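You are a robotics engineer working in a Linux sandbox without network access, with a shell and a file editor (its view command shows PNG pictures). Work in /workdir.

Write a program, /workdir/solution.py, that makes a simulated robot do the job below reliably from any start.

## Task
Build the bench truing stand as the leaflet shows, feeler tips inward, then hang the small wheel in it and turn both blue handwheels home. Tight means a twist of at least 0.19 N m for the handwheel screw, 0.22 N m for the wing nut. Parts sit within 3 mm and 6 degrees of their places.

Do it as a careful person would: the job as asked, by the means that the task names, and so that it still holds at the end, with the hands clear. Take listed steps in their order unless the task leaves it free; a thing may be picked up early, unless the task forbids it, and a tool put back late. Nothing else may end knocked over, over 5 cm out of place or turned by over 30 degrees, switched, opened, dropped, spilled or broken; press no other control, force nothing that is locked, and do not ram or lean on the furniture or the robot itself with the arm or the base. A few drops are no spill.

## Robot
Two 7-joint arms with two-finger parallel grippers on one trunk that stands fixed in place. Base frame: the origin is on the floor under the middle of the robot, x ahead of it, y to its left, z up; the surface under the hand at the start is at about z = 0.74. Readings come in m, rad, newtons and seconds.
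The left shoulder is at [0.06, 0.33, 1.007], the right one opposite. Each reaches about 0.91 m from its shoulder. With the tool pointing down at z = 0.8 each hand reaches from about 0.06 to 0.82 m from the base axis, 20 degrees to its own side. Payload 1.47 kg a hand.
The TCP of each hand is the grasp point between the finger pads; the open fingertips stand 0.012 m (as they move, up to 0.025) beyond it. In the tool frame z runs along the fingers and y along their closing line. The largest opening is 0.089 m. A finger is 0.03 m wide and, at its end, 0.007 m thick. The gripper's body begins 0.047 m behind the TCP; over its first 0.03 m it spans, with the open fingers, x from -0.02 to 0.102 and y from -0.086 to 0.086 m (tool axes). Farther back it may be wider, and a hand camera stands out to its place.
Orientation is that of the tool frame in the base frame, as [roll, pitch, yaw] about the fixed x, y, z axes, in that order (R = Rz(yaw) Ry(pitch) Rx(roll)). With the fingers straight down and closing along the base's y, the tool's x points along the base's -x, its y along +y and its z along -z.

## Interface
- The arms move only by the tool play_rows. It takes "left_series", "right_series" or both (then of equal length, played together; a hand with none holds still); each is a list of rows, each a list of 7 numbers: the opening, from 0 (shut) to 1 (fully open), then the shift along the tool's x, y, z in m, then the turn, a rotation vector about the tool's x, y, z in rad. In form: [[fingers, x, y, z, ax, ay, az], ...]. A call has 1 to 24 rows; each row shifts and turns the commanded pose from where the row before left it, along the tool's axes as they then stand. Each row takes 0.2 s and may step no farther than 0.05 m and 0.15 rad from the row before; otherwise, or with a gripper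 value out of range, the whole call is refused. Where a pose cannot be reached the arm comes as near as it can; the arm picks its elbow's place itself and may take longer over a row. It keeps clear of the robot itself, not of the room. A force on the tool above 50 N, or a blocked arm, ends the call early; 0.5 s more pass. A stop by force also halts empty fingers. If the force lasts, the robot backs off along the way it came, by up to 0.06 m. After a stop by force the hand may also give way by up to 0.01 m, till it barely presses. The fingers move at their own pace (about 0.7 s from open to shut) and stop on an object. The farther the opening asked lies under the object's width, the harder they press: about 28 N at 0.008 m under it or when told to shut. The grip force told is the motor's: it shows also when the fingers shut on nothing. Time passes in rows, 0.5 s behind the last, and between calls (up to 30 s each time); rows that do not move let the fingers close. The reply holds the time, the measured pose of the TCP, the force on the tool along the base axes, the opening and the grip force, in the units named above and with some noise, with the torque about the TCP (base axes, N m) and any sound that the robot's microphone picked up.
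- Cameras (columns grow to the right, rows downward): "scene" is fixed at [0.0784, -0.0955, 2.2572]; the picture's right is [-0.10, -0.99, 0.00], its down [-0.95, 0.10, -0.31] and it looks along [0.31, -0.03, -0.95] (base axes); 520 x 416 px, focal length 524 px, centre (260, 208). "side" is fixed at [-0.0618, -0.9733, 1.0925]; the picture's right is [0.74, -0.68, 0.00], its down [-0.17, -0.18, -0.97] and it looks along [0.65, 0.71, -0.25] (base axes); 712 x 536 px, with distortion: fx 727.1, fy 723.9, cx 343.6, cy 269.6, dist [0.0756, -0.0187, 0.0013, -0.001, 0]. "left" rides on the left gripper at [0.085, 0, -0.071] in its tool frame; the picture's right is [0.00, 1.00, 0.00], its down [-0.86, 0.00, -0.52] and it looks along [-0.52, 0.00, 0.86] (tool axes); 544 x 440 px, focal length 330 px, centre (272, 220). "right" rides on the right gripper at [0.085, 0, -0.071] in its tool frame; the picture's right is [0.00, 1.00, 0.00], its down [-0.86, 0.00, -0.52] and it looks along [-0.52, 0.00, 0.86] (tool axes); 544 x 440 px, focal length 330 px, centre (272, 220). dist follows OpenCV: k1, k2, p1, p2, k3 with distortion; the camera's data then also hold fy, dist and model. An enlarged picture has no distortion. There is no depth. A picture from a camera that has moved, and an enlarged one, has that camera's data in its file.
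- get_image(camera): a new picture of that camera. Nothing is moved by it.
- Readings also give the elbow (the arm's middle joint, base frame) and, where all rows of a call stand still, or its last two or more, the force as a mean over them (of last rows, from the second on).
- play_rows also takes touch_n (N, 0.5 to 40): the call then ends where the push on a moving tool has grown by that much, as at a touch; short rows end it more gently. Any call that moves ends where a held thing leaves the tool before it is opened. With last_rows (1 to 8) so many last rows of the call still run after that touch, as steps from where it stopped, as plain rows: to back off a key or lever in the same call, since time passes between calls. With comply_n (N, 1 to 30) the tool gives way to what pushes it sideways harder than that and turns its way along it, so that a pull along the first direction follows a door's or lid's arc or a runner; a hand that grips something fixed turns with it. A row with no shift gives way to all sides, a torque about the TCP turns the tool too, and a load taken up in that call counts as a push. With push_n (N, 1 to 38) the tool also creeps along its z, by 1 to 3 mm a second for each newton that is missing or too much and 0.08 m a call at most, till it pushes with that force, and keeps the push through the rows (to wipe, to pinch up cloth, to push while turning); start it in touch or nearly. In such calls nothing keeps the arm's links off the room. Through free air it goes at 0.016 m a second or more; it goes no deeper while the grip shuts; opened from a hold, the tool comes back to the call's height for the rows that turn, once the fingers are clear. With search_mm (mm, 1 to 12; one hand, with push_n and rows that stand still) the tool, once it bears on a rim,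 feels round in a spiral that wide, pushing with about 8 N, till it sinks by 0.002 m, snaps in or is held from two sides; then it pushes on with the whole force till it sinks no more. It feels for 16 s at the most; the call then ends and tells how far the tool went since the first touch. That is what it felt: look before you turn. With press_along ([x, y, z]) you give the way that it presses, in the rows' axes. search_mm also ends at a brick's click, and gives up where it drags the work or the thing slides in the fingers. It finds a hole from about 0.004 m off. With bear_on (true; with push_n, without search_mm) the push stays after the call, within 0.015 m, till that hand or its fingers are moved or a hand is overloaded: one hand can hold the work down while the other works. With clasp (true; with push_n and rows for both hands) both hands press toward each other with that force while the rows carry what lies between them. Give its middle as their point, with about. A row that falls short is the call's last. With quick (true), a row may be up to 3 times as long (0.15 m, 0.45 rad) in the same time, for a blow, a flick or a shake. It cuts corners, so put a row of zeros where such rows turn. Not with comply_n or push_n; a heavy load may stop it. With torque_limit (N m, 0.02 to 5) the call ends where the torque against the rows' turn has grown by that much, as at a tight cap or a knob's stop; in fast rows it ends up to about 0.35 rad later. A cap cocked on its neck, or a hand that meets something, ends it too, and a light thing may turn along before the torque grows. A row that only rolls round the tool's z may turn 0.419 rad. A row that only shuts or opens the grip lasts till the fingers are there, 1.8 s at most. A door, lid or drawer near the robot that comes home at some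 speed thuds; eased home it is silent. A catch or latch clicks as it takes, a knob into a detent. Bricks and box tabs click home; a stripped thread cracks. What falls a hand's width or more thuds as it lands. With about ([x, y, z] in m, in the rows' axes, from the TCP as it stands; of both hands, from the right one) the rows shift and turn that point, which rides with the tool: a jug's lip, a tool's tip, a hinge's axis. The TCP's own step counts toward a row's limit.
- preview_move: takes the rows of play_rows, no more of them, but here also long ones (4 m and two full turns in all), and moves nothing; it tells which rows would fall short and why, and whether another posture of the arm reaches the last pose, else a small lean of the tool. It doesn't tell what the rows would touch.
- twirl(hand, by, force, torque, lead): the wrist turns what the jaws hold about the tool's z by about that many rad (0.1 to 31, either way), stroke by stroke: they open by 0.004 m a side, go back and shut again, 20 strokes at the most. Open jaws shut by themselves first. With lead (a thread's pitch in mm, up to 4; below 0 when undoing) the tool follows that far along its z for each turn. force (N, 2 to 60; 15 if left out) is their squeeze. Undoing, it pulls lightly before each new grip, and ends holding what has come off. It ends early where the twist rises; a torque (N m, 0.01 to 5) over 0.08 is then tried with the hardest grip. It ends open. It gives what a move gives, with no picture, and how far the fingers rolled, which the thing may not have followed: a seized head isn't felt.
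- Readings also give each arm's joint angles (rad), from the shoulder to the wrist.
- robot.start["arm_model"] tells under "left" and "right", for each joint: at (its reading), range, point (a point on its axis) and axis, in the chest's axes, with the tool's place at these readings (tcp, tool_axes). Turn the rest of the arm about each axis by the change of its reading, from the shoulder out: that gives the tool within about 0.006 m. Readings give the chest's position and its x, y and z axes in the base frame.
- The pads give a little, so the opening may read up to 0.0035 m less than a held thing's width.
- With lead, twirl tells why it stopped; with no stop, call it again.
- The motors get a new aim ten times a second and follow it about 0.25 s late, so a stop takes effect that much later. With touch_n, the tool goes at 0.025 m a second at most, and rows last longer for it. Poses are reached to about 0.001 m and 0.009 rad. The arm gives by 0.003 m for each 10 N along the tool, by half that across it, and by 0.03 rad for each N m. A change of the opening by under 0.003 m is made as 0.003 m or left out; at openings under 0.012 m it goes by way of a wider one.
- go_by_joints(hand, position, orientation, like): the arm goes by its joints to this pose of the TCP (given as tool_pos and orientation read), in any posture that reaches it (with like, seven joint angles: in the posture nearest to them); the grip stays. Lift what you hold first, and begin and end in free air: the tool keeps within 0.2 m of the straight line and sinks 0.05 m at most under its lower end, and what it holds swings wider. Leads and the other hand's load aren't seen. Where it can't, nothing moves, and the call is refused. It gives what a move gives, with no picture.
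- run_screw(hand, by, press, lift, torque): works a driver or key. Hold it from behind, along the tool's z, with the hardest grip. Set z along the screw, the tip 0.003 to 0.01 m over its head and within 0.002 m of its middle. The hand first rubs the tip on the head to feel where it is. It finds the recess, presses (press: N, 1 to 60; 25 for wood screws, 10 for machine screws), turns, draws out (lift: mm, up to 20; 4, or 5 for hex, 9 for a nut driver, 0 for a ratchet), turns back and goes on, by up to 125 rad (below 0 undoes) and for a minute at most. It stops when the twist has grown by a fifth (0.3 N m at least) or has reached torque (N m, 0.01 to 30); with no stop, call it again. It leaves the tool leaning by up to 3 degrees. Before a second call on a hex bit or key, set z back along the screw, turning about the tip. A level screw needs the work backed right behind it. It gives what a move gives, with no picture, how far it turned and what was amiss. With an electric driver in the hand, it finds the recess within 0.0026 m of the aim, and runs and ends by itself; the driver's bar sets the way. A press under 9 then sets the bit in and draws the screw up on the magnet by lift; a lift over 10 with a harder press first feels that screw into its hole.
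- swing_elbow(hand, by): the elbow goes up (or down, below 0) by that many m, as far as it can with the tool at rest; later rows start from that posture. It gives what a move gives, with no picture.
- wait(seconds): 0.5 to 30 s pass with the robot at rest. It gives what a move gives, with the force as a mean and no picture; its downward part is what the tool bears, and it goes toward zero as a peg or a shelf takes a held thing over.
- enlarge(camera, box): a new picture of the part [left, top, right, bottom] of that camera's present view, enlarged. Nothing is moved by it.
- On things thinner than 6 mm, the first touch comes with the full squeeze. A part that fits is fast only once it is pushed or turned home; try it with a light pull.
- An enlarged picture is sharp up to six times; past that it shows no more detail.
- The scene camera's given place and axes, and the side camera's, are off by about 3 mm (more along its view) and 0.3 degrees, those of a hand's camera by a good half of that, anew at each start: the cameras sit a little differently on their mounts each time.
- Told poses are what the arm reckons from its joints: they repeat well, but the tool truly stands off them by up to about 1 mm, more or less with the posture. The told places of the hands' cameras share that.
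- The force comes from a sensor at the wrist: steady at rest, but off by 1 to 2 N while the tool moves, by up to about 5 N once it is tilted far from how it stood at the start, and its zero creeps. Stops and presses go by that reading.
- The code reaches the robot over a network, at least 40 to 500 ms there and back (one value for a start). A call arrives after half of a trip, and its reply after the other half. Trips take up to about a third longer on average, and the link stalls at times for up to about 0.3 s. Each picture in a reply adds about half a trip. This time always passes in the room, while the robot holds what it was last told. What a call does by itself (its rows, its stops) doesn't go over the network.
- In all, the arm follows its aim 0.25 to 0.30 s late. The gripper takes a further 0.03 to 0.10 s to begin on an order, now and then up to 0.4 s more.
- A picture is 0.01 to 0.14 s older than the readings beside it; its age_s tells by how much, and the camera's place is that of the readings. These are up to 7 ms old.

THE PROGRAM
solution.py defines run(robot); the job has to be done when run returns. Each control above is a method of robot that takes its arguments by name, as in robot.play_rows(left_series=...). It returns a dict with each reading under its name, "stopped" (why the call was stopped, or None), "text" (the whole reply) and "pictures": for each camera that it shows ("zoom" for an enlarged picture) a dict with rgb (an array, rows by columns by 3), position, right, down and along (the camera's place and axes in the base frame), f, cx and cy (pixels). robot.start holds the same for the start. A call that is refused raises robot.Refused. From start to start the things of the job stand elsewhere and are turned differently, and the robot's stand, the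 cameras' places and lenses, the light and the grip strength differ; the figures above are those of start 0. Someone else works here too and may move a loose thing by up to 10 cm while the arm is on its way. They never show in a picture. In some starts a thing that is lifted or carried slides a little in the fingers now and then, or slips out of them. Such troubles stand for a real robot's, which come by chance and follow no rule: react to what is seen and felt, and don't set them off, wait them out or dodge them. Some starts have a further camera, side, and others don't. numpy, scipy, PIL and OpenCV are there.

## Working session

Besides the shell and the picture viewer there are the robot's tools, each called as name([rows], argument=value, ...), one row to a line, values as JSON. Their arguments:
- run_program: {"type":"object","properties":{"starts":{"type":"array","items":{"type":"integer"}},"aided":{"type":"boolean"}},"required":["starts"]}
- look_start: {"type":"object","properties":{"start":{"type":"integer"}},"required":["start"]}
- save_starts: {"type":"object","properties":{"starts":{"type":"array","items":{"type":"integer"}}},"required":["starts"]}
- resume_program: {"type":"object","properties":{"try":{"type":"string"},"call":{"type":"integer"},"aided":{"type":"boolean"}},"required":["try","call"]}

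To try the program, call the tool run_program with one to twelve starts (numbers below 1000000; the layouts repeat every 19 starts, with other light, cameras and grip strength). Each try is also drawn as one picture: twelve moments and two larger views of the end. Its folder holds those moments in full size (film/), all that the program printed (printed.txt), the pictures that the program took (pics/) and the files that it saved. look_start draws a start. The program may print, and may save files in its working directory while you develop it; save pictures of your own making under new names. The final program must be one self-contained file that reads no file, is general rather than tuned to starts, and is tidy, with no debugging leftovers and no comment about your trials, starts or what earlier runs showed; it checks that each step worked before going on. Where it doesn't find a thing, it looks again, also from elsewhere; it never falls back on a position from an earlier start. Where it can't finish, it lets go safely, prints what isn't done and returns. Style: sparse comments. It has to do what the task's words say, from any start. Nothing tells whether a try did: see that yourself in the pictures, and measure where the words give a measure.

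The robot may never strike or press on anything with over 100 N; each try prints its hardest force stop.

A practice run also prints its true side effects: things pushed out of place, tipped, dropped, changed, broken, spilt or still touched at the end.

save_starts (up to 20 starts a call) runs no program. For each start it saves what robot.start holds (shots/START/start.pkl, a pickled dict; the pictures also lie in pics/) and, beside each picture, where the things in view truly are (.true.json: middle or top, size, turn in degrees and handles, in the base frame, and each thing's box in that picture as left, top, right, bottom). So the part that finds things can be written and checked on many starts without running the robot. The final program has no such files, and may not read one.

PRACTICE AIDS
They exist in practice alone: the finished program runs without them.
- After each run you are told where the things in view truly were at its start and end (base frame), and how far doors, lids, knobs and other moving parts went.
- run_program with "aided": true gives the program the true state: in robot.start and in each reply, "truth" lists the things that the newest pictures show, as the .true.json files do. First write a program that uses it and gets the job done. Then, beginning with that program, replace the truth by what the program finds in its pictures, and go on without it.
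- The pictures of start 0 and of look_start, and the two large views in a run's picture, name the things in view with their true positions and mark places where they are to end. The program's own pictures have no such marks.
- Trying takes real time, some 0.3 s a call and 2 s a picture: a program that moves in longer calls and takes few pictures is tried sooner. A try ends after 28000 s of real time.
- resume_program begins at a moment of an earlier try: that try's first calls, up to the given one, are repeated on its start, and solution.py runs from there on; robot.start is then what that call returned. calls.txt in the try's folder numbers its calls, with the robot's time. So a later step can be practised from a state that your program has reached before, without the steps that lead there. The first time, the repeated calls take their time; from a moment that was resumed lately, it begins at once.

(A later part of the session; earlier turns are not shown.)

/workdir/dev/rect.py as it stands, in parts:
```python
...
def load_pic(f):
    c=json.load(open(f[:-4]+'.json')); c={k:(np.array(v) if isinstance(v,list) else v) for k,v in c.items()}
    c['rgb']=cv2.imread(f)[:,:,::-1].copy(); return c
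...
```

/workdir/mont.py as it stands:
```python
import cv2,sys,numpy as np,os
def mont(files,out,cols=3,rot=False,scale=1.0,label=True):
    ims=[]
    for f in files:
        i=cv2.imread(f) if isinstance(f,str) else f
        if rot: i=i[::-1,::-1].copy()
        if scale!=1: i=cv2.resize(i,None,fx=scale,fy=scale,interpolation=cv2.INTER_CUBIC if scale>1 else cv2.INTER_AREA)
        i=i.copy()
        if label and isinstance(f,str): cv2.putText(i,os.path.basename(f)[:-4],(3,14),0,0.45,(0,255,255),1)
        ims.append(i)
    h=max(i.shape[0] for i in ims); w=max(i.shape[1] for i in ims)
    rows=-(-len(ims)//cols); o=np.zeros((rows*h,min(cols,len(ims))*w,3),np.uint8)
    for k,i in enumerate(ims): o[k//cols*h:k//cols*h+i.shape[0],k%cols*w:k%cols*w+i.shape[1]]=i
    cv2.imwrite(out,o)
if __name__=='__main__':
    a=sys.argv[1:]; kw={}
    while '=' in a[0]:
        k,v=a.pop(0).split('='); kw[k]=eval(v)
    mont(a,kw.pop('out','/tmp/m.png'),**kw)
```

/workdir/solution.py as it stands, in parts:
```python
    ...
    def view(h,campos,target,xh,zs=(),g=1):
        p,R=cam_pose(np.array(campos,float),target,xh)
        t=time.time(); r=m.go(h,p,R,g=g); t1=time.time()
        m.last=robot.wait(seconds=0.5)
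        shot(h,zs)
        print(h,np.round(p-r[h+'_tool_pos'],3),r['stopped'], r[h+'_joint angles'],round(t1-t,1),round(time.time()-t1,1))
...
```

View /tmp/m.png

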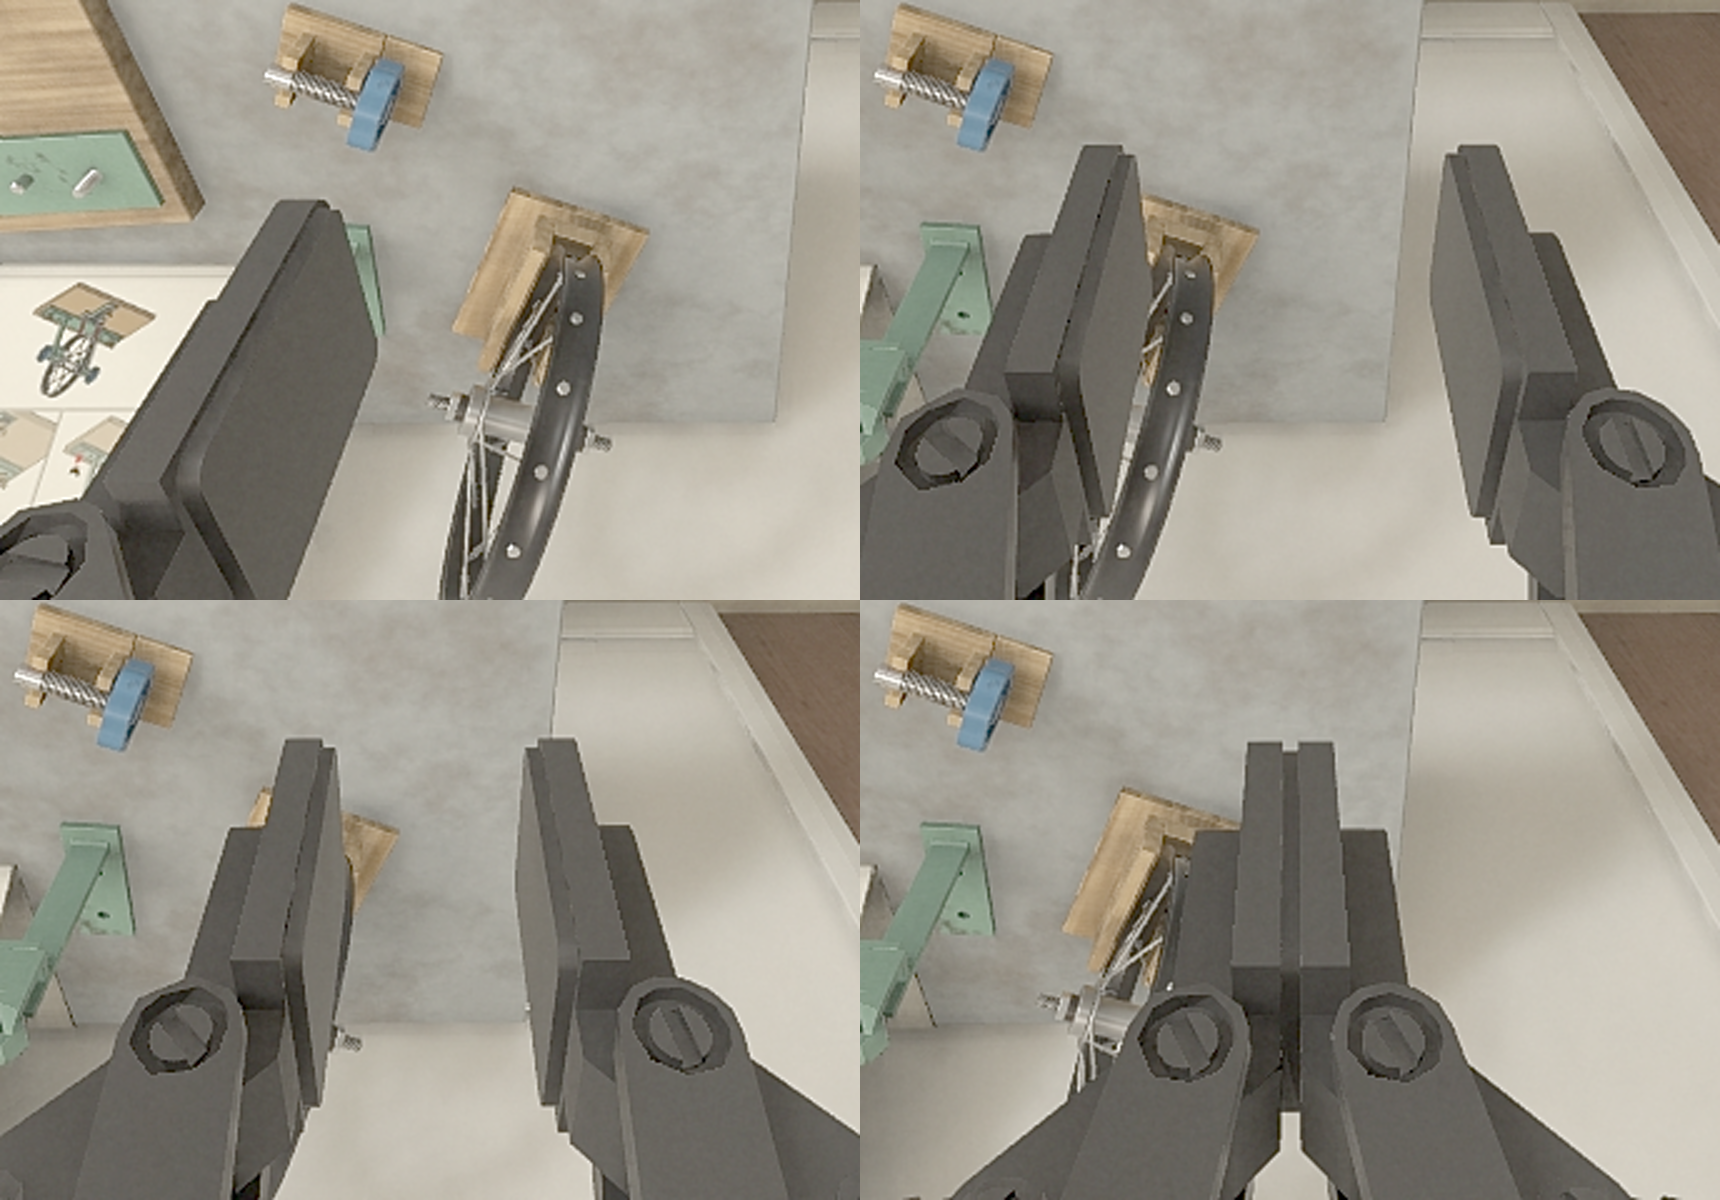

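View /tmp/m2.png

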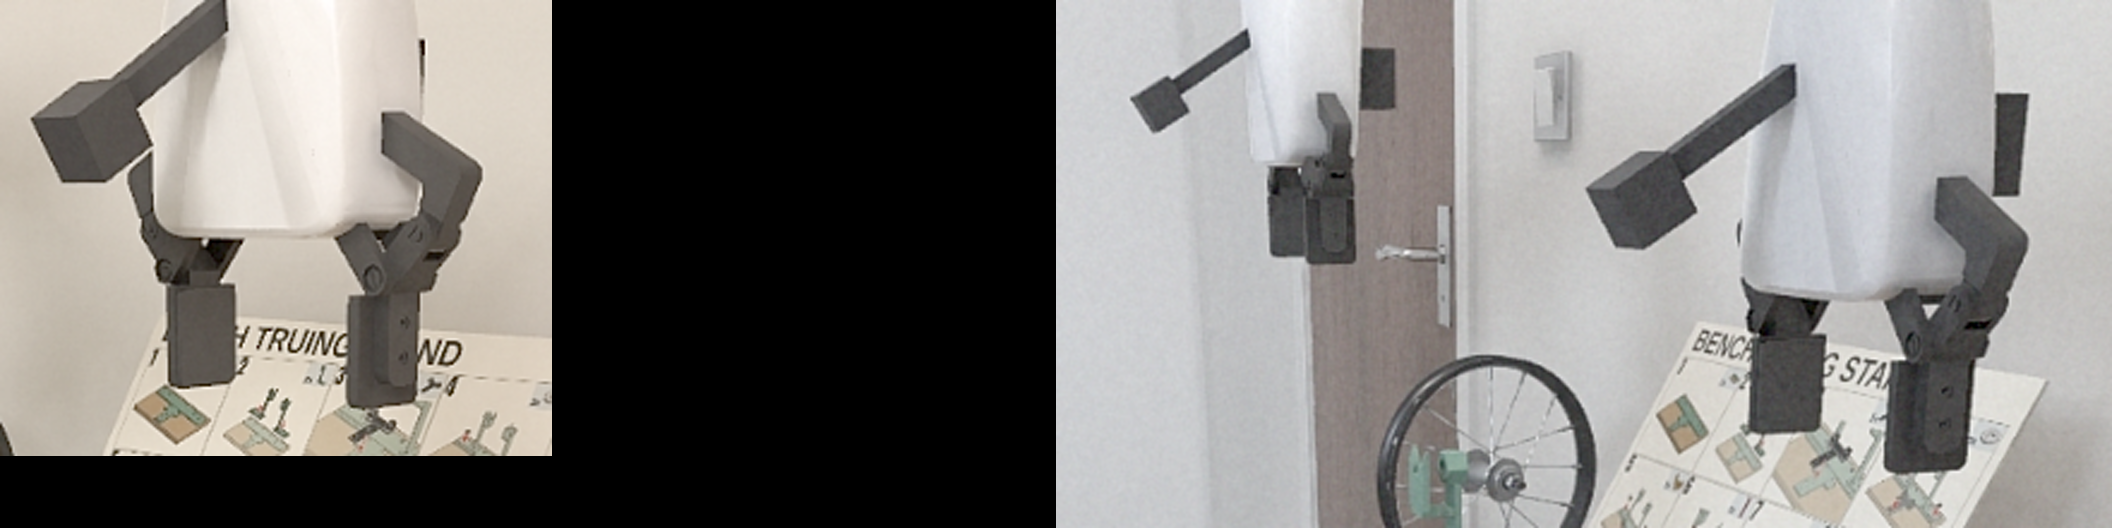

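```bash
cd /workdir; cat > src/a_head.py <<'E'
"""Builds the bench truing stand, hangs the wheel in it and turns the handwheels home.

Lengths are in mm and poses are 4x4 matrices in the base frame; only the robot's own calls use metres.
"""
import itertools

import cv2
import numpy as np
from scipy.spatial.transform import Rotation

TABLE = 740.0
X, Y, Z = np.eye(3)
PI = np.pi
rad = np.radians


class Trouble(Exception):
    """A step did not work."""


# ---------------------------------------------------------------- poses

def unit(v):
    v = np.asarray(v, float)
    return v / max(np.linalg.norm(v), 1e-9)


def norm(v):
    return float(np.linalg.norm(v))


def pose(p=(0, 0, 0), R=None):
    T = np.eye(4)
    T[:3, 3] = p
    if R is not None:
        T[:3, :3] = R
    return T


def shift(x=0.0, y=0.0, z=0.0):
    return pose((x, y, z))


def turn(axis, angle=1.0):
    return pose(R=Rotation.from_rotvec(np.asarray(axis, float) * angle).as_matrix())


def level(x, y, z, yaw):
    return shift(x, y, z) @ turn(Z, yaw)


def frame(p, z, x):
    z = unit(z)
    x = unit(x - z * np.dot(x, z))
    return pose(p, np.column_stack([x, np.cross(z, x), z]))


def inv(T):
    return pose(-T[:3, :3].T @ T[:3, 3], T[:3, :3].T)


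def apply(T, P):
    return np.asarray(P, float) @ T[:3, :3].T + T[:3, 3]


def rotvec(R):
    return Rotation.from_matrix(R[:3, :3]).as_rotvec()


def yaw_of(v):
    return float(np.arctan2(v[1], v[0]))


def heading(yaw):
    return np.array([np.cos(yaw), np.sin(yaw), 0.0])


def wrap(a, period=2 * PI):
    return (a + period / 2) % period - period / 2


def angle(a, b):
    return float(np.arccos(np.clip(np.dot(unit(a), unit(b)), -1, 1)))


def moved(T, d):
    return pose(T[:3, 3] + d, T[:3, :3])


def turned(T, rv, point):
    return pose(point) @ turn(rv) @ pose(-np.asarray(point)) @ T


def apart(A, B):
    return norm(A[:3, 3] - B[:3, 3]), norm(rotvec(A[:3, :3].T @ B[:3, :3]))

E
cat > src/b_shape.py <<'E'

# ---------------------------------------------------------------- shapes

ALONG_X = frame((0, 0, 0), X, Y)
ALONG_Y = frame((0, 0, 0), -Y, X)


class Piece:
    """A convex solid and its edges: rows of start, end, the two faces' normals, and 'only as outline'."""

    def __init__(self, corners, planes, edges, colour):
        self.corners, self.planes, self.edges, self.colour = corners, planes, edges, colour


def prism(outline, z0, z1, colour, T=None, taper=1.0, smooth=False, drawn=True):
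    T = np.eye(4) if T is None else T
    outline = np.asarray(outline, float)
    nxt = np.roll(outline, -1, 0)
    if np.sum(outline[:, 0] * nxt[:, 1] - outline[:, 1] * nxt[:, 0]) < 0:
        outline = outline[::-1]
    n, middle = len(outline), outline.mean(0)
    low = apply(T, np.c_[outline, np.full(n, z0)])
    top = apply(T, np.c_[middle + (outline - middle) * taper, np.full(n, z1)])
    low2, top2 = np.roll(low, -1, 0), np.roll(top, -1, 0)
    sides = np.cross(low2 - low, top - low)
    sides /= np.linalg.norm(sides, axis=1)[:, None]
    up = np.tile(T[:3, 2], (n, 1))
    normals, on = np.vstack([sides, -up[0], up[0]]), np.vstack([low, low[0], top[0]])
    edges = np.vstack([np.c_[low, low2, sides, -up, np.zeros(n)], np.c_[top, top2, sides, up, np.zeros(n)],
                       np.c_[low, top, sides, np.roll(sides, 1, 0), np.full(n, smooth)]])
    return Piece(np.vstack([low, top]), np.c_[normals, np.sum(normals * on, 1)], edges[:3 * n * drawn], colour)


def box(x0, x1, y0, y1, z0, z1, colour, **more):
    return prism([(x0, y0), (x1, y0), (x1, y1), (x0, y1)], z0, z1, colour, **more)


def circle(r, n, x=0.0, y=0.0, phase=0.0):
    a = phase + np.arange(n) * 2 * PI / n
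    return np.c_[x + r * np.cos(a), y + r * np.sin(a)]


def rod(r, z0, z1, colour, x=0.0, y=0.0, n=20, **more):
    return prism(circle(r * (1 + 3.3 / n ** 2), n, x, y), z0, z1, colour, smooth=True, **more)


def mark(outline, z, colour, T=None, facing=1):
    """The rim of a hole in a flat face."""
    T = np.eye(4) if T is None else T
    a = apply(T, np.c_[outline, np.full(len(outline), z)])
    up = np.tile(facing * T[:3, 2], (len(a), 1))
    return Piece(a[:0], None, np.c_[a, np.roll(a, -1, 0), up, up, np.zeros(len(a))], colour)


def hoop(r0, r1, half, colour, n=36):
    pieces, a = [], np.arange(n + 1) * 2 * PI / n
    grow = 1 + 3.3 / n ** 2
    for i in range(n):
        u, v = np.array([np.cos(a[i:i + 2]), np.sin(a[i:i + 2])]).T * grow
        piece = prism([r0 * u, r1 * u, r1 * v, r0 * v], -half, half, colour)
        piece.edges = piece.edges[[1, 3, 5, 7]]
        pieces.append(piece)
    return pieces


class Shape:
    """A thing made of convex pieces, with points along its edges."""

    def __init__(self, pieces, step=4.0):
        self.solids = [p for p in pieces if p.planes is not None]
        self.planes = np.vstack([p.planes for p in self.solids])
        self.starts = np.cumsum([0] + [len(p.planes) for p in self.solids[:-1]])
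        self.corners = np.vstack([p.corners for p in self.solids])
        self.middle = (self.corners.min(0) + self.corners.max(0)) / 2
        self.radius = np.linalg.norm(self.corners - self.middle, axis=1).max()
        self.colour = pieces[0].colour
        edges = np.vstack([p.edges for p in pieces])
        colours = np.concatenate([[p.colour] * len(p.edges) for p in pieces])
        length = np.linalg.norm(edges[:, 3:6] - edges[:, :3], axis=1)
        count = np.maximum(1, np.round(length / step)).astype(int)
        self.index = np.repeat(np.arange(len(edges)), count)
        self.share = np.concatenate([(np.arange(k) + 0.5) / k for k in count])
        e = edges[self.index]
        P, n1, n2 = e[:, :3] + self.share[:, None] * (e[:, 3:6] - e[:, :3]), e[:, 6:9], e[:, 9:12]
        sharp = np.sum(n1 * n2, 1) < 0.5
        beyond = self.depth(P + 0.4 * (n1 + n2)) < 0
        seam = (self.depth(P + 0.4 * n1 - 0.15 * n2) < 0) | (self.depth(P + 0.4 * n2 - 0.15 * n1) < 0)
        keep = ~(sharp & seam & ~beyond) & (self.depth(P) > -0.3)
        self.index, self.share, e = self.index[keep], self.share[keep], e[keep]
        self.points, self.n1, self.n2, self.smooth = P[keep], n1[keep], n2[keep], e[:, 12] > 0
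        self.tangents = (e[:, 3:6] - e[:, :3]) / length[self.index, None]
        self.weights = np.minimum(1.0, (length / count)[self.index] / step)
        self.colours = colours[self.index]

    def depth(self, P):
        """About the distance of each point from the surface; below 0 inside."""
        d = P @ self.planes[:, :3].T - self.planes[:, 3]
        return np.maximum.reduceat(d, self.starts, axis=1).min(1)

    def hides(self, eye, P):
        ray = P - eye
        t = np.clip(ray @ (self.middle - eye) / np.sum(ray * ray, 1), 0, 1)
        near = np.linalg.norm(eye + t[:, None] * ray - self.middle, axis=1) < self.radius
        hidden = np.zeros(len(P), bool)
        if near.any():
            rate = (ray[near] @ self.planes[:, :3].T).astype(np.float32)
            t = (self.planes[:, 3] - self.planes[:, :3] @ eye).astype(np.float32) / np.where(rate == 0, 1e-9, rate)
            enter = np.maximum.reduceat(np.where(rate < 0, t, 0), self.starts, axis=1)
            leave = np.minimum.reduceat(np.where(rate >= 0, t, 1), self.starts, axis=1)
            hidden[near] = (enter < leave).any(1)
        return hidden

E
cat > src/d_vision.py <<'E'

# ---------------------------------------------------------------- pictures

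class View:
    """A picture with its camera. `blocks` lists what of the robot stands in it."""

    def __init__(self, picture, correction=None, white=(1, 1, 1), blocks=()):
        axes = np.column_stack([picture['right'], picture['down'], picture['along']])
        self.told = pose(1000 * np.asarray(picture['position']), Rotation.from_matrix(axes).as_matrix())
        self.pose = self.told if correction is None else self.told @ correction
        self.f, self.centre = float(picture['f']), np.array([picture['cx'], picture['cy']], float)
        self.image = cv2.GaussianBlur(np.asarray(picture['rgb'], np.float32), (0, 0), 0.6) / np.float32(white)
        self.size = np.array(self.image.shape[1::-1])
        self.blocks = list(blocks)
        self.maps = {}

    @property
    def eye(self):
        return self.pose[:3, 3]

    def project(self, P):
        Q = (np.asarray(P, float) - self.eye) @ self.pose[:3, :3]
        return self.centre + self.f * Q[..., :2] / np.maximum(Q[..., 2:], 1.0)

    def scale(self, p):
        return self.f / max(np.dot(p - self.eye, self.pose[:3, 2]), 20.0)

    def on_plane(self, uv, z):
        uv = np.asarray(uv, float)
        ray = np.concatenate([(uv - self.centre) / self.f, np.ones(uv.shape[:-1] + (1,))], -1) @ self.pose[:3, :3].T
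        return self.eye + ray * (z - self.eye[2]) / np.minimum(ray[..., 2:], -1e-3)

    def inside(self, uv, margin=0):
        return np.all((uv >= margin) & (uv <= self.size - margin), axis=-1)

    def likeness(self, colour):
        if colour not in self.maps:
            self.maps[colour] = colour_map(self.image, colour)
        return self.maps[colour]


def sample(image, uv):
    uv = (uv - 0.5).astype(np.float32)
    return cv2.remap(image, uv[..., 0], uv[..., 1], cv2.INTER_LINEAR, borderMode=cv2.BORDER_REPLICATE)


def ramp(x, a, b):
    return np.clip((x - a) / (b - a), 0, 1)


def colour_map(image, colour):
    """How much each pixel looks like that material, from 0 to 1; the bench's grey is about 128."""
    r, g, b = np.log(np.moveaxis(image, 2, 0) + 6)
    if colour == 'green':
        return ramp(g - r, 0.06, 0.18) * ramp(g - b, -0.05, 0.05)
    if colour == 'red':
        return ramp(r - g, 0.6, 0.9) * ramp(g - b, 0.5, 0.3)
    if colour == 'blue':
        return ramp(b - r, 0.25, 0.45) * ramp(b - g, 0.0, 0.1)
    if colour == 'brass':
        return ramp((g - b) - (r - g), 0.3, 0.55) * ramp(r - g, 0.0, 0.1)
    if colour == 'wood':
        return ramp(r - b, 0.2, 0.4) * ramp(r - g, 0.6, 0.45) * ramp(r - g, 0.05, 0.12)
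    if colour == 'black':
        return ramp(np.maximum(np.maximum(r, g), b), 4.65, 4.25)
    if colour == 'steel':
        return ramp(np.abs(r - b), 0.4, 0.2) * ramp(g - r, 0.18, 0.06) * ramp(g, 3.9, 4.3)
    return np.ones_like(g)


def visible_edges(shape, T, view, others=()):
    """Those edge points that the view shows: their numbers, and whether each lies on the outline."""
    eye = apply(inv(T), view.eye)
    ray = eye - shape.points
    ray /= np.linalg.norm(ray, axis=1)[:, None]
    f1, f2 = np.sum(ray * shape.n1, 1), np.sum(ray * shape.n2, 1)
    outline = f1 * f2 < 0
    crease = (np.minimum(f1, f2) > 0.1) & ~shape.smooth
    i = np.flatnonzero(outline | crease)
    i = i[view.inside(view.project(apply(T, shape.points[i])), 3)]
    out = shape.n1[i] + shape.n2[i]
    lifted = shape.points[i] + 0.5 * ray[i] + 0.15 * out / np.linalg.norm(out, axis=1)[:, None]
    shown = ~shape.hides(eye, lifted)
    i, lifted = i[shown], lifted[shown]
    for other, at in [*others, *view.blocks]:
        shown = ~other.hides(apply(inv(at), view.eye), apply(inv(at) @ T, lifted))
        i, lifted = i[shown], lifted[shown]
    return i, outline[i]


def match_edges(shape, T, view, i, outline, reach):
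    """Looks across each edge for its picture: gives points, pixels, normals, offsets in pixels, strengths."""
    P = apply(T, shape.points[i])
    uv = view.project(P)
    along = view.project(P + 0.1 * shape.tangents[i] @ T[:3, :3].T) - uv
    stretch = np.linalg.norm(along, axis=1) + 1e-9
    along /= stretch[:, None]
    normal = along[:, ::-1] * (1, -1)
    outward = view.project(P + 0.1 * (shape.n1[i] + shape.n2[i]) @ T[:3, :3].T) - uv
    normal *= np.where(np.sum(normal * outward, 1) < 0, -1, 1)[:, None]
    scale = view.scale(P.mean(0))
    sigma = max(reach * scale, 1.0)
    pitch = max(0.5, sigma / 6)
    k = int(2.2 * sigma / pitch) + 6
    steps = np.arange(-k, k + 1) * pitch
    line = uv[:, None] + steps[None, :, None] * normal[:, None]
    profile = sum(sample(view.image, line + s * along[:, None]) for s in (-1.5, 0, 1.5)) / 3
    w = max(1, int(round(1 / pitch)))
    change = np.zeros(profile.shape[:2], np.float32)
    a, b = profile[:, 2 * w:], profile[:, :-2 * w]
    change[:, w:-w] = np.linalg.norm(a - b, axis=2) / (np.linalg.norm(a + b, axis=2) / 2 + 60)
    own = np.empty_like(change)
    for colour in set(shape.colours[i]):
        rows = shape.colours[i] == colour
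        own[rows] = sample(view.likeness(colour), line[rows])
    far = max(1, int(round(2 / pitch)))
    within, without = np.roll(own, far, 1), np.roll(own, -far, 1)
    fits = np.where(outline[:, None], (0.15 + 0.85 * within) * (1 - 0.6 * without),
                    0.05 + 0.35 * np.maximum(within, without))
    strength = change ** 2 / (change ** 2 + 0.05 ** 2) * fits * view.inside(line, 1)
    peak = (change >= np.roll(change, 1, 1)) & (change > np.roll(change, -1, 1))
    peak[:, :far + 1] = peak[:, -far - 1:] = False
    best = np.argmax(peak * strength * np.sqrt(change) * np.exp(-0.5 * (steps / sigma) ** 2), 1)
    best = np.clip(best, 1, len(steps) - 2)
    rows = np.arange(len(i))
    lo, mid, hi = change[rows, best - 1], change[rows, best], change[rows, best + 1]
    offset = steps[best] + pitch * np.clip(0.5 * (lo - hi) / np.minimum(lo - 2 * mid + hi, -1e-6), -1, 1)
    weight = shape.weights[i] * np.minimum(1, stretch / (0.1 * scale))
    return P, uv, normal, offset, (peak * strength)[rows, best], weight

E
cat > dev/calib.py <<'E'
"""bundle fit of dims, poses, hand-eye"""
import sys; sys.path.insert(0,'/workdir'); sys.path.insert(0,'/workdir/dev')
import pickle,glob,json
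for f in ('a_head','b_shape','d_vision'): exec(open(f'/workdir/src/{f}.py').read())
from rect import load_pic
from mont import mont
def delta(d): return pose(d[:3],turn(d[3:6]).astype(float)[:3,:3])
def overlay(view,items,others=(),k=2,gamma=0.8):
    im=(255*np.clip(view.image/255,0,1)**gamma).astype(np.uint8)[:,:,::-1]
    im=cv2.resize(im,None,fx=k,fy=k,interpolation=cv2.INTER_CUBIC)
    for sh,T in items:
        i,o=visible_edges(sh,T,view,[x for x in list(items)+list(others) if x[1] is not T])
        for (u,v),oo in zip(view.project(apply(T,sh.points[i])),o):
            cv2.circle(im,(int((u*k-.5)*8),int((v*k-.5)*8)),9,(0,0,255) if oo else (255,255,0),-1,cv2.LINE_AA,3)
    return im
def pts(pieces,sh):
    e=np.vstack([p.edges for p in pieces])[sh.index]
    return e[:,:3]+sh.share[:,None]*(e[:,3:6]-e[:,:3])
def bundle(objs,views,cam,reaches=(3,2,1.5,1,.7,.5,.4),freecam=True,viewsig=(.35,.0008),verbose=True):
    """objs: list of dict(build,par,free(list of names),step,insts=[dict(T,dof(list idx),views)]); views: dict id->(View,hand,group); cam: hand->6vec"""
    groups=sorted({g for _,_,g in views.values()}); gd={g:np.zeros(6) for g in groups}
    names=[]
    for h in cam: names+=[('cam',h,k) for k in range(6)]
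    for g in groups: names+=[('g',g,k) for k in range(6)]
    for a,o in enumerate(objs):
        names+=[('par',a,k) for k in o['free']]
        for b,ins in enumerate(o['insts']): names+=[('T',(a,b),k) for k in ins['dof']]
    ix={n:i for i,n in enumerate(names)}
    def setcams():
        for v,h,g in views.values(): v.pose=v.told@delta(cam[h])@delta(gd[g])
    for reach in reaches:
        setcams(); H=np.zeros((len(names),)*2); bb=np.zeros(len(names)); stats=[]
        for a,o in enumerate(objs):
            sh=o['shape']=Shape(o['build'](**o['par']),o['step'])
            dP={k:(pts(o['build'](**{**o['par'],k:o['par'][k]+.05}),sh)-sh.points)/.05 for k in o['free']}
            for b,ins in enumerate(o['insts']):
                for vid in ins['views']:
                    v,h,g=views[vid]; T=ins['T']
                    if callable(T): T=T(v,o['par'])
                    i,ol=visible_edges(sh,T,v)
                    if len(i)<5: continue
                    P,uv,n,off,st,w=match_edges(sh,T,v,i,ol,reach)
                    sc=v.scale(P.mean(0)); sig=max(reach*sc*.6,.6)
                    W=st*w/(1+(off/sig)**2)**2/max(.5,.12*sc)**2/4
                    Q=(P-v.eye)@v.pose[:3,:3]
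                    gq=v.f/Q[:,2:]*np.c_[n,-np.sum(n*Q[:,:2],1)/Q[:,2]]; gw=gq@v.pose[:3,:3].T
                    Jc=np.c_[-gq,-np.cross(Q,gq)]
                    Jt=np.c_[gw,np.cross(P-T[:3,3],gw)]
                    cols=[ix['g',g,k] for k in range(6)]; J=[Jc*(0 if ins.get('rigid') else 1)]
                    if freecam: cols+=[ix['cam',h,k] for k in range(6)]; J.append(Jc)
                    if ins.get('rigid'):
                        # undo the per-view pose error for things riding with the camera
                        pass
                    cols+=[ix['T',(a,b),k] for k in ins['dof']]; J.append(Jt[:,ins['dof']])
                    for k in o['free']: cols.append(ix['par',a,k]); J.append(np.sum(gw*(dP[k][i]@T[:3,:3].T),1)[:,None])
                    J=np.hstack(J); H[np.ix_(cols,cols)]+=J.T@(J*W[:,None]); bb[cols]+=J.T@(W*off)
                    stats.append((a,b,vid,len(i),round(float(np.sum(st*w*(abs(off)<max(1,.3*sc)))/w.sum()),2),round(float(np.sqrt(np.sum(W*off**2)/W.sum())/sc),2)))
        for n,i in ix.items():
            if n[0]=='cam': s=(2,2,3,.003,.003,.003)[n[2]]; H[i,i]+=1/s**2; bb[i]-=cam[n[1]][n[2]]/s**2*freecam
            elif n[0]=='g': s=viewsig[n[2]//3]; H[i,i]+=1/s**2; bb[i]-=gd[n[1]][n[2]]/s**2
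            elif n[0]=='par': H[i,i]+=1/.7**2
            else: H[i,i]+=1/(5 if n[2]<3 else .1)**2
        C=np.linalg.inv(H); x=C@bb; dT={}
        for n,i in ix.items():
            if n[0]=='cam': cam[n[1]][n[2]]+=x[i]
            elif n[0]=='g': gd[n[1]][n[2]]+=x[i]
            elif n[0]=='par': objs[n[1]]['par'][n[2]]+=x[i]
            else: dT.setdefault(n[1],np.zeros(6))[n[2]]=x[i]
        for (a,b),d in dT.items():
            ins=objs[a]['insts'][b]; ins['T']=moved(turned(ins['T'],d[3:],ins['T'][:3,3]),d[:3])
    setcams()
    if verbose:
        np.set_printoptions(precision=2,suppress=True,linewidth=170)
        for h in cam: print(h,cam[h][:3],np.degrees(cam[h][3:]),'+-',np.array([np.sqrt(C[ix['cam',h,k],ix['cam',h,k]])*(1 if k<3 else 57) for k in range(6)]))
        for a,o in enumerate(objs):
            print(o['build'].__name__,' '.join('%s=%.2f(%.1f)'%(k,o['par'][k],np.sqrt(C[ix['par',a,k],ix['par',a,k]])) for k in o['free']))
            for b,ins in enumerate(o['insts']):
                if not callable(ins['T']): print('   ',ins['T'][:3,3],'yaw %.2f'%np.degrees(yaw_of(ins['T'][:3,0])),'z',ins['T'][:3,2],[s[2:] for s in stats if s[:2]==(a,b)] if verbose>1 else '')
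        if verbose>1:
            for g in groups: print(g,gd[g][:3],np.degrees(gd[g][3:]))
    for o in objs: o['shape']=Shape(o['build'](**o['par']),o['step'])
    return gd
def defaults(f):
    import inspect
    return {k:float(p.default) for k,p in inspect.signature(f).parameters.items()}
CAM=pose((85,0,-71),Rotation.from_matrix(np.column_stack([[0,1,0],[-0.8553,0,-0.518],[-0.518,0,0.8553]])).as_matrix())
def tip(gap): return 12+np.sqrt(55**2-(35.465-(88.8-gap)/2)**2)-42.04
def hand_block(gap):
    t=tip(gap); ps=[]
    for s in (1,-1):
        a=gap/2
        ps+=[box(-18,18,*sorted((s*(a-1.5),s*(a+9))),t-55,t+1.5,'black'),box(-11,11,*sorted((s*a,s*(a+16))),t-60,t-4,'black'),box(-18,18,*sorted((s*a,s*(a+45))),-70,t-52,'black')]
    return Shape(ps,50)
views={}
LOG=pickle.load(open('/workdir/runs/005_start0/log.pkl','rb'))
WH=(1.06,1.02,.9)
for i,(h,rd,c) in enumerate(LOG):
    v=View(c,white=WH); v.gap=1000*rd[h+'_finger_gap']; v.tool=v.told@inv(CAM); v.blocks=[(hand_block(v.gap),v.tool)]; v.rd=rd
    views[i]=(v,h,h[0]+str(np.round(rd[h+'_tool_pos'],3).tolist()))
for f in sorted(glob.glob('/workdir/runs/004_start0/pics/*.png')):
    n=int(f.split('/')[-1][:3])
    if n==0: continue
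    v=View(load_pic(f),white=WH); v.gap=88.8; v.tool=v.told@inv(CAM); v.blocks=[(hand_block(88.8),v.tool)]
    views[100+n]=(v,'left' if n>=28 else 'right','b%d'%(0 if n<10 else 1 if n<19 else 2 if n<28 else 3))
E
cat > dev/models0.py <<'E'
def base(h1=19,h2=25,w=180,v0=32,v1=92,sw=25,s0=-98,cw=50,c0=-13,c1=17,su=150,sv=62,du=105,dv=-38,bv=-78,sh=45,dh=34,bw=190,bd=110):
    ps=[box(-w,w,v0,v1,h1,h2,'green'),box(-sw,sw,s0,v0,h1,h2,'green'),box(-cw,cw,c0,c1,h1,h2,'green'),box(-bw,bw,-bd,bd,0,h1,'wood')]
    for x,y in ((-su,sv),(su,sv),(0,bv)): ps+=[rod(4,h2,sh-1,'steel',x,y,12),rod(4,sh-1,sh,'steel',x,y,12,taper=.75)]
    for x,y in ((-du,sv),(du,sv),(0,dv)): ps+=[rod(4,h2,dh-1.5,'any',x,y,12),rod(4,dh-1.5,dh,'steel',x,y,12,taper=.65)]
    return ps
def upright(f0=-89,f1=21,fw=20,ft=6,p0=-73,p1=-67,pw=13,ph=140,b0=-79,b1=-61,br=14,az=152,k0=-103.5,k1=-97.5,kw=18,kz=120,kn=147.5,kt=166,s0=114,s1=120,sw=13,hr=4.5,dh=-45,nw=4.3,hb=7,t0=11,t1=16,kv=153):
    ps=[box(f0,f1,-fw,fw,0,ft,'green'),box(p0,p1,-pw,pw,ft,ph,'green'),prism(circle(br,6,0,az),b0,b1,'green',ALONG_X),
        box(k0,k1,-kw,kw,kz,kn,'green'),box(k0+1,p0,-sw,sw,s0,s1,'green')]
    for s in (1,-1): ps.append(prism([(s*nw,kn),(s*kw,kn),(s*kw,kv),(s*t1,kt),(s*t0,kt),(s*nw,kv)],k0+1,k1-1,'green',ALONG_X))
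    ps+=[mark(circle(hr,12,x),ft,'green') for x in (0,dh)]+[mark(circle(hb,16,0,az),b0,'green',ALONG_X,-1),mark(circle(hb,16,0,az),b1,'green',ALONG_X)]
    return ps
def bar(lw=14,l0=-16,c0=68,c1=92,cw=46,t=6,su=34,sv=80,sw=10,sh=22,hw=5.5,hr=4.5,dv=40):
    ps=[box(-lw,lw,l0,c0,0,t,'black'),box(-cw,cw,c0,c1,0,t,'black')]
    for s in (1,-1): ps+=[box(s*su-sw,s*su+sw,sv-sw,sv+sw,t,sh,'black'),mark(circle(hw*2**.5,4,s*su,sv,PI/4),sh,'black')]
    return ps+[mark(circle(hr,12,0,y),t,'black') for y in (0,dv)]
def nut(r=8,h=11.5,t=1.7,a=3,bx=12,bz=4.5,cx=20,cz=15,dx=19,dz=21.7,ex=13.5,ez=22,fx=6.5,hr=4.5):
    ps=[rod(r,0,h,'brass'),mark(circle(hr,12),0,'brass',facing=-1),mark(circle(hr,12),h,'brass')]
    for s in (1,-1): ps.append(prism([(s*7,a),(s*bx,bz),(s*cx,cz),(s*dx,dz),(s*ex,ez),(s*fx,h)],-t,t,'brass',ALONG_Y))
    return ps
def washer(r=12,t=2,hr=5): return [rod(r,0,t,'steel',n=28),mark(circle(hr,16),t,'steel')]
def feeler(w=5,h=70,tz=62,tr=3.5,a=13,b=19):
    return [box(-w,w,-w,w,0,h,'red'),rod(tr,w,a,'steel',0,tz,12,T=ALONG_X),rod(tr,a,b,'steel',0,tz,12,T=ALONG_X,taper=.3)]
def screw(R=28,t=7,hb=9,hr=9,r=6.9,pz=48,pr=6.3,L=62,ri=20):
    return [prism(circle(R,14),-t,t,'blue',smooth=True),rod(hr,t,hb,'blue'),rod(r,hb,pz,'any'),rod(pr,pz,L,'steel')]
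def wheel(R=107.5,r=95,w=11,hr=14,hw=25,ar=4,aw=58,fr=24,cr=18,cw=34.5,nr=9,nw=45.5):
    return hoop(r,R,w,'black')+[rod(hr,-hw,hw,'any'),rod(ar,-aw,aw,'any',n=12),rod(cr,hw,cw,'any'),rod(cr,-cw,-hw,'any'),rod(nr,-nw,nw,'any',n=12)]
E
cat > /tmp/a.py <<'E'
exec(open('/workdir/dev/calib.py').read()); exec(open('/workdir/dev/models0.py').read())
cam={'left':np.zeros(6),'right':np.zeros(6)}
def obj(f,step,insts,fixed=()):
    p=defaults(f); return dict(build=f,par=p,free=[k for k in p if k not in fixed],step=step,insts=insts)
PL=[0,1,5]
B=obj(base,4,[dict(T=level(550,-122,740,rad(-86)),dof=PL,views=[0,1,2,3,4,5,8,34,37,38,39,40,41,45,111,120])],('bw','bd'))
sub={k:views[k] for k in B['insts'][0]['views']}
bundle([B],sub,cam,verbose=2)
pickle.dump((cam,B['par']),open('/tmp/cam.pkl','wb'))
mont([overlay(views[k][0],[(B['shape'],B['insts'][0]['T'])]) for k in (1,3,39,40)],'/tmp/m.png',cols=2)
E
python3 /tmp/a.py
```

```text
left [ 1.1  -0.75 -1.94] [-0.04 -0.04  0.12] +- [0.4  0.39 0.29 0.05 0.04 0.05]
right [-0.21 -0.8  -0.64] [-0.2   0.11 -0.14] +- [0.38 0.35 0.28 0.04 0.05 0.05]
base h1=19.48(0.2) h2=24.80(0.2) w=180.59(0.1) v0=30.78(0.1) v1=90.64(0.1) sw=24.87(0.0) s0=-99.97(0.1) cw=49.89(0.1) c0=-14.52(0.1) c1=15.01(0.1) su=150.44(0.1) sv=60.93(0.1) du=105.48(0.1) dv=-39.69(0.2) bv=-79.95(0.1) sh=43.50(0.3) dh=36.26(0.3)
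    [ 551.08 -121.66  740.  ] yaw -85.99 z [0. 0. 1.] [(0, 760, 0.74, 0.31), (1, 932, 0.61, 0.26), (2, 122, 0.61, 0.08), (3, 239, 0.56, 0.09), (4, 996, 0.62, 0.31), (5, 996, 0.66, 0.32), (8, 617, 0.68, 0.31), (34, 519, 0.67, 0.28), (37, 833, 0.68, 0.28), (38, 947, 0.65, 0.3), (39, 874, 0.74, 0.28), (40, 196, 0.54, 0.1), (41, 796, 0.73, 0.27), (45, 798, 0.46, 0.55), (111, 735, 0.55, 0.35), (120, 892, 0.49, 0.48)]
b1 [ 0.29  0.34 -0.11] [-0.04  0.05  0.02]
b2 [ 0.21  0.3  -0.13] [-0.05  0.04  0.01]
l[0.487, -0.069, 0.934] [-0.53  0.11  0.51] [-0.01 -0.08 -0.01]
l[0.49, -0.083, 1.061] [-0.19  0.09 -0.53] [-0.01 -0.03 -0.01]
l[0.505, 0.022, 0.992] [0.04 0.24 0.08] [-0.02  0.01  0.02]
l[0.53, 0.026, 1.015] [ 0.22 -0.27 -0.1 ] [0.02 0.04 0.  ]
l[0.57, 0.236, 1.042] [ 0.49 -0.19  0.02] [0.02 0.06 0.  ]
r[0.503, -0.258, 1.033] [-0.03 -0.21  0.09] [ 0.03 -0.01 -0.01]
r[0.516, -0.179, 1.014] [-0.12 -0.35  0.33] [ 0.06 -0.02 -0.04]
r[0.537, -0.196, 1.056] [ 0.07 -0.17 -0.24] [0.02 0.01 0.02]
r[0.559, -0.246, 1.049] [0.27 0.32 0.23] [-0.03  0.06 -0.01]
r[0.62, -0.404, 1.027] [-0.41 -0.3   0.08] [ 0.03 -0.06 -0.02]
r[0.682, -0.48, 1.058] [-0.28  0.05 -0.25] [-0.03 -0.06  0.02]
```

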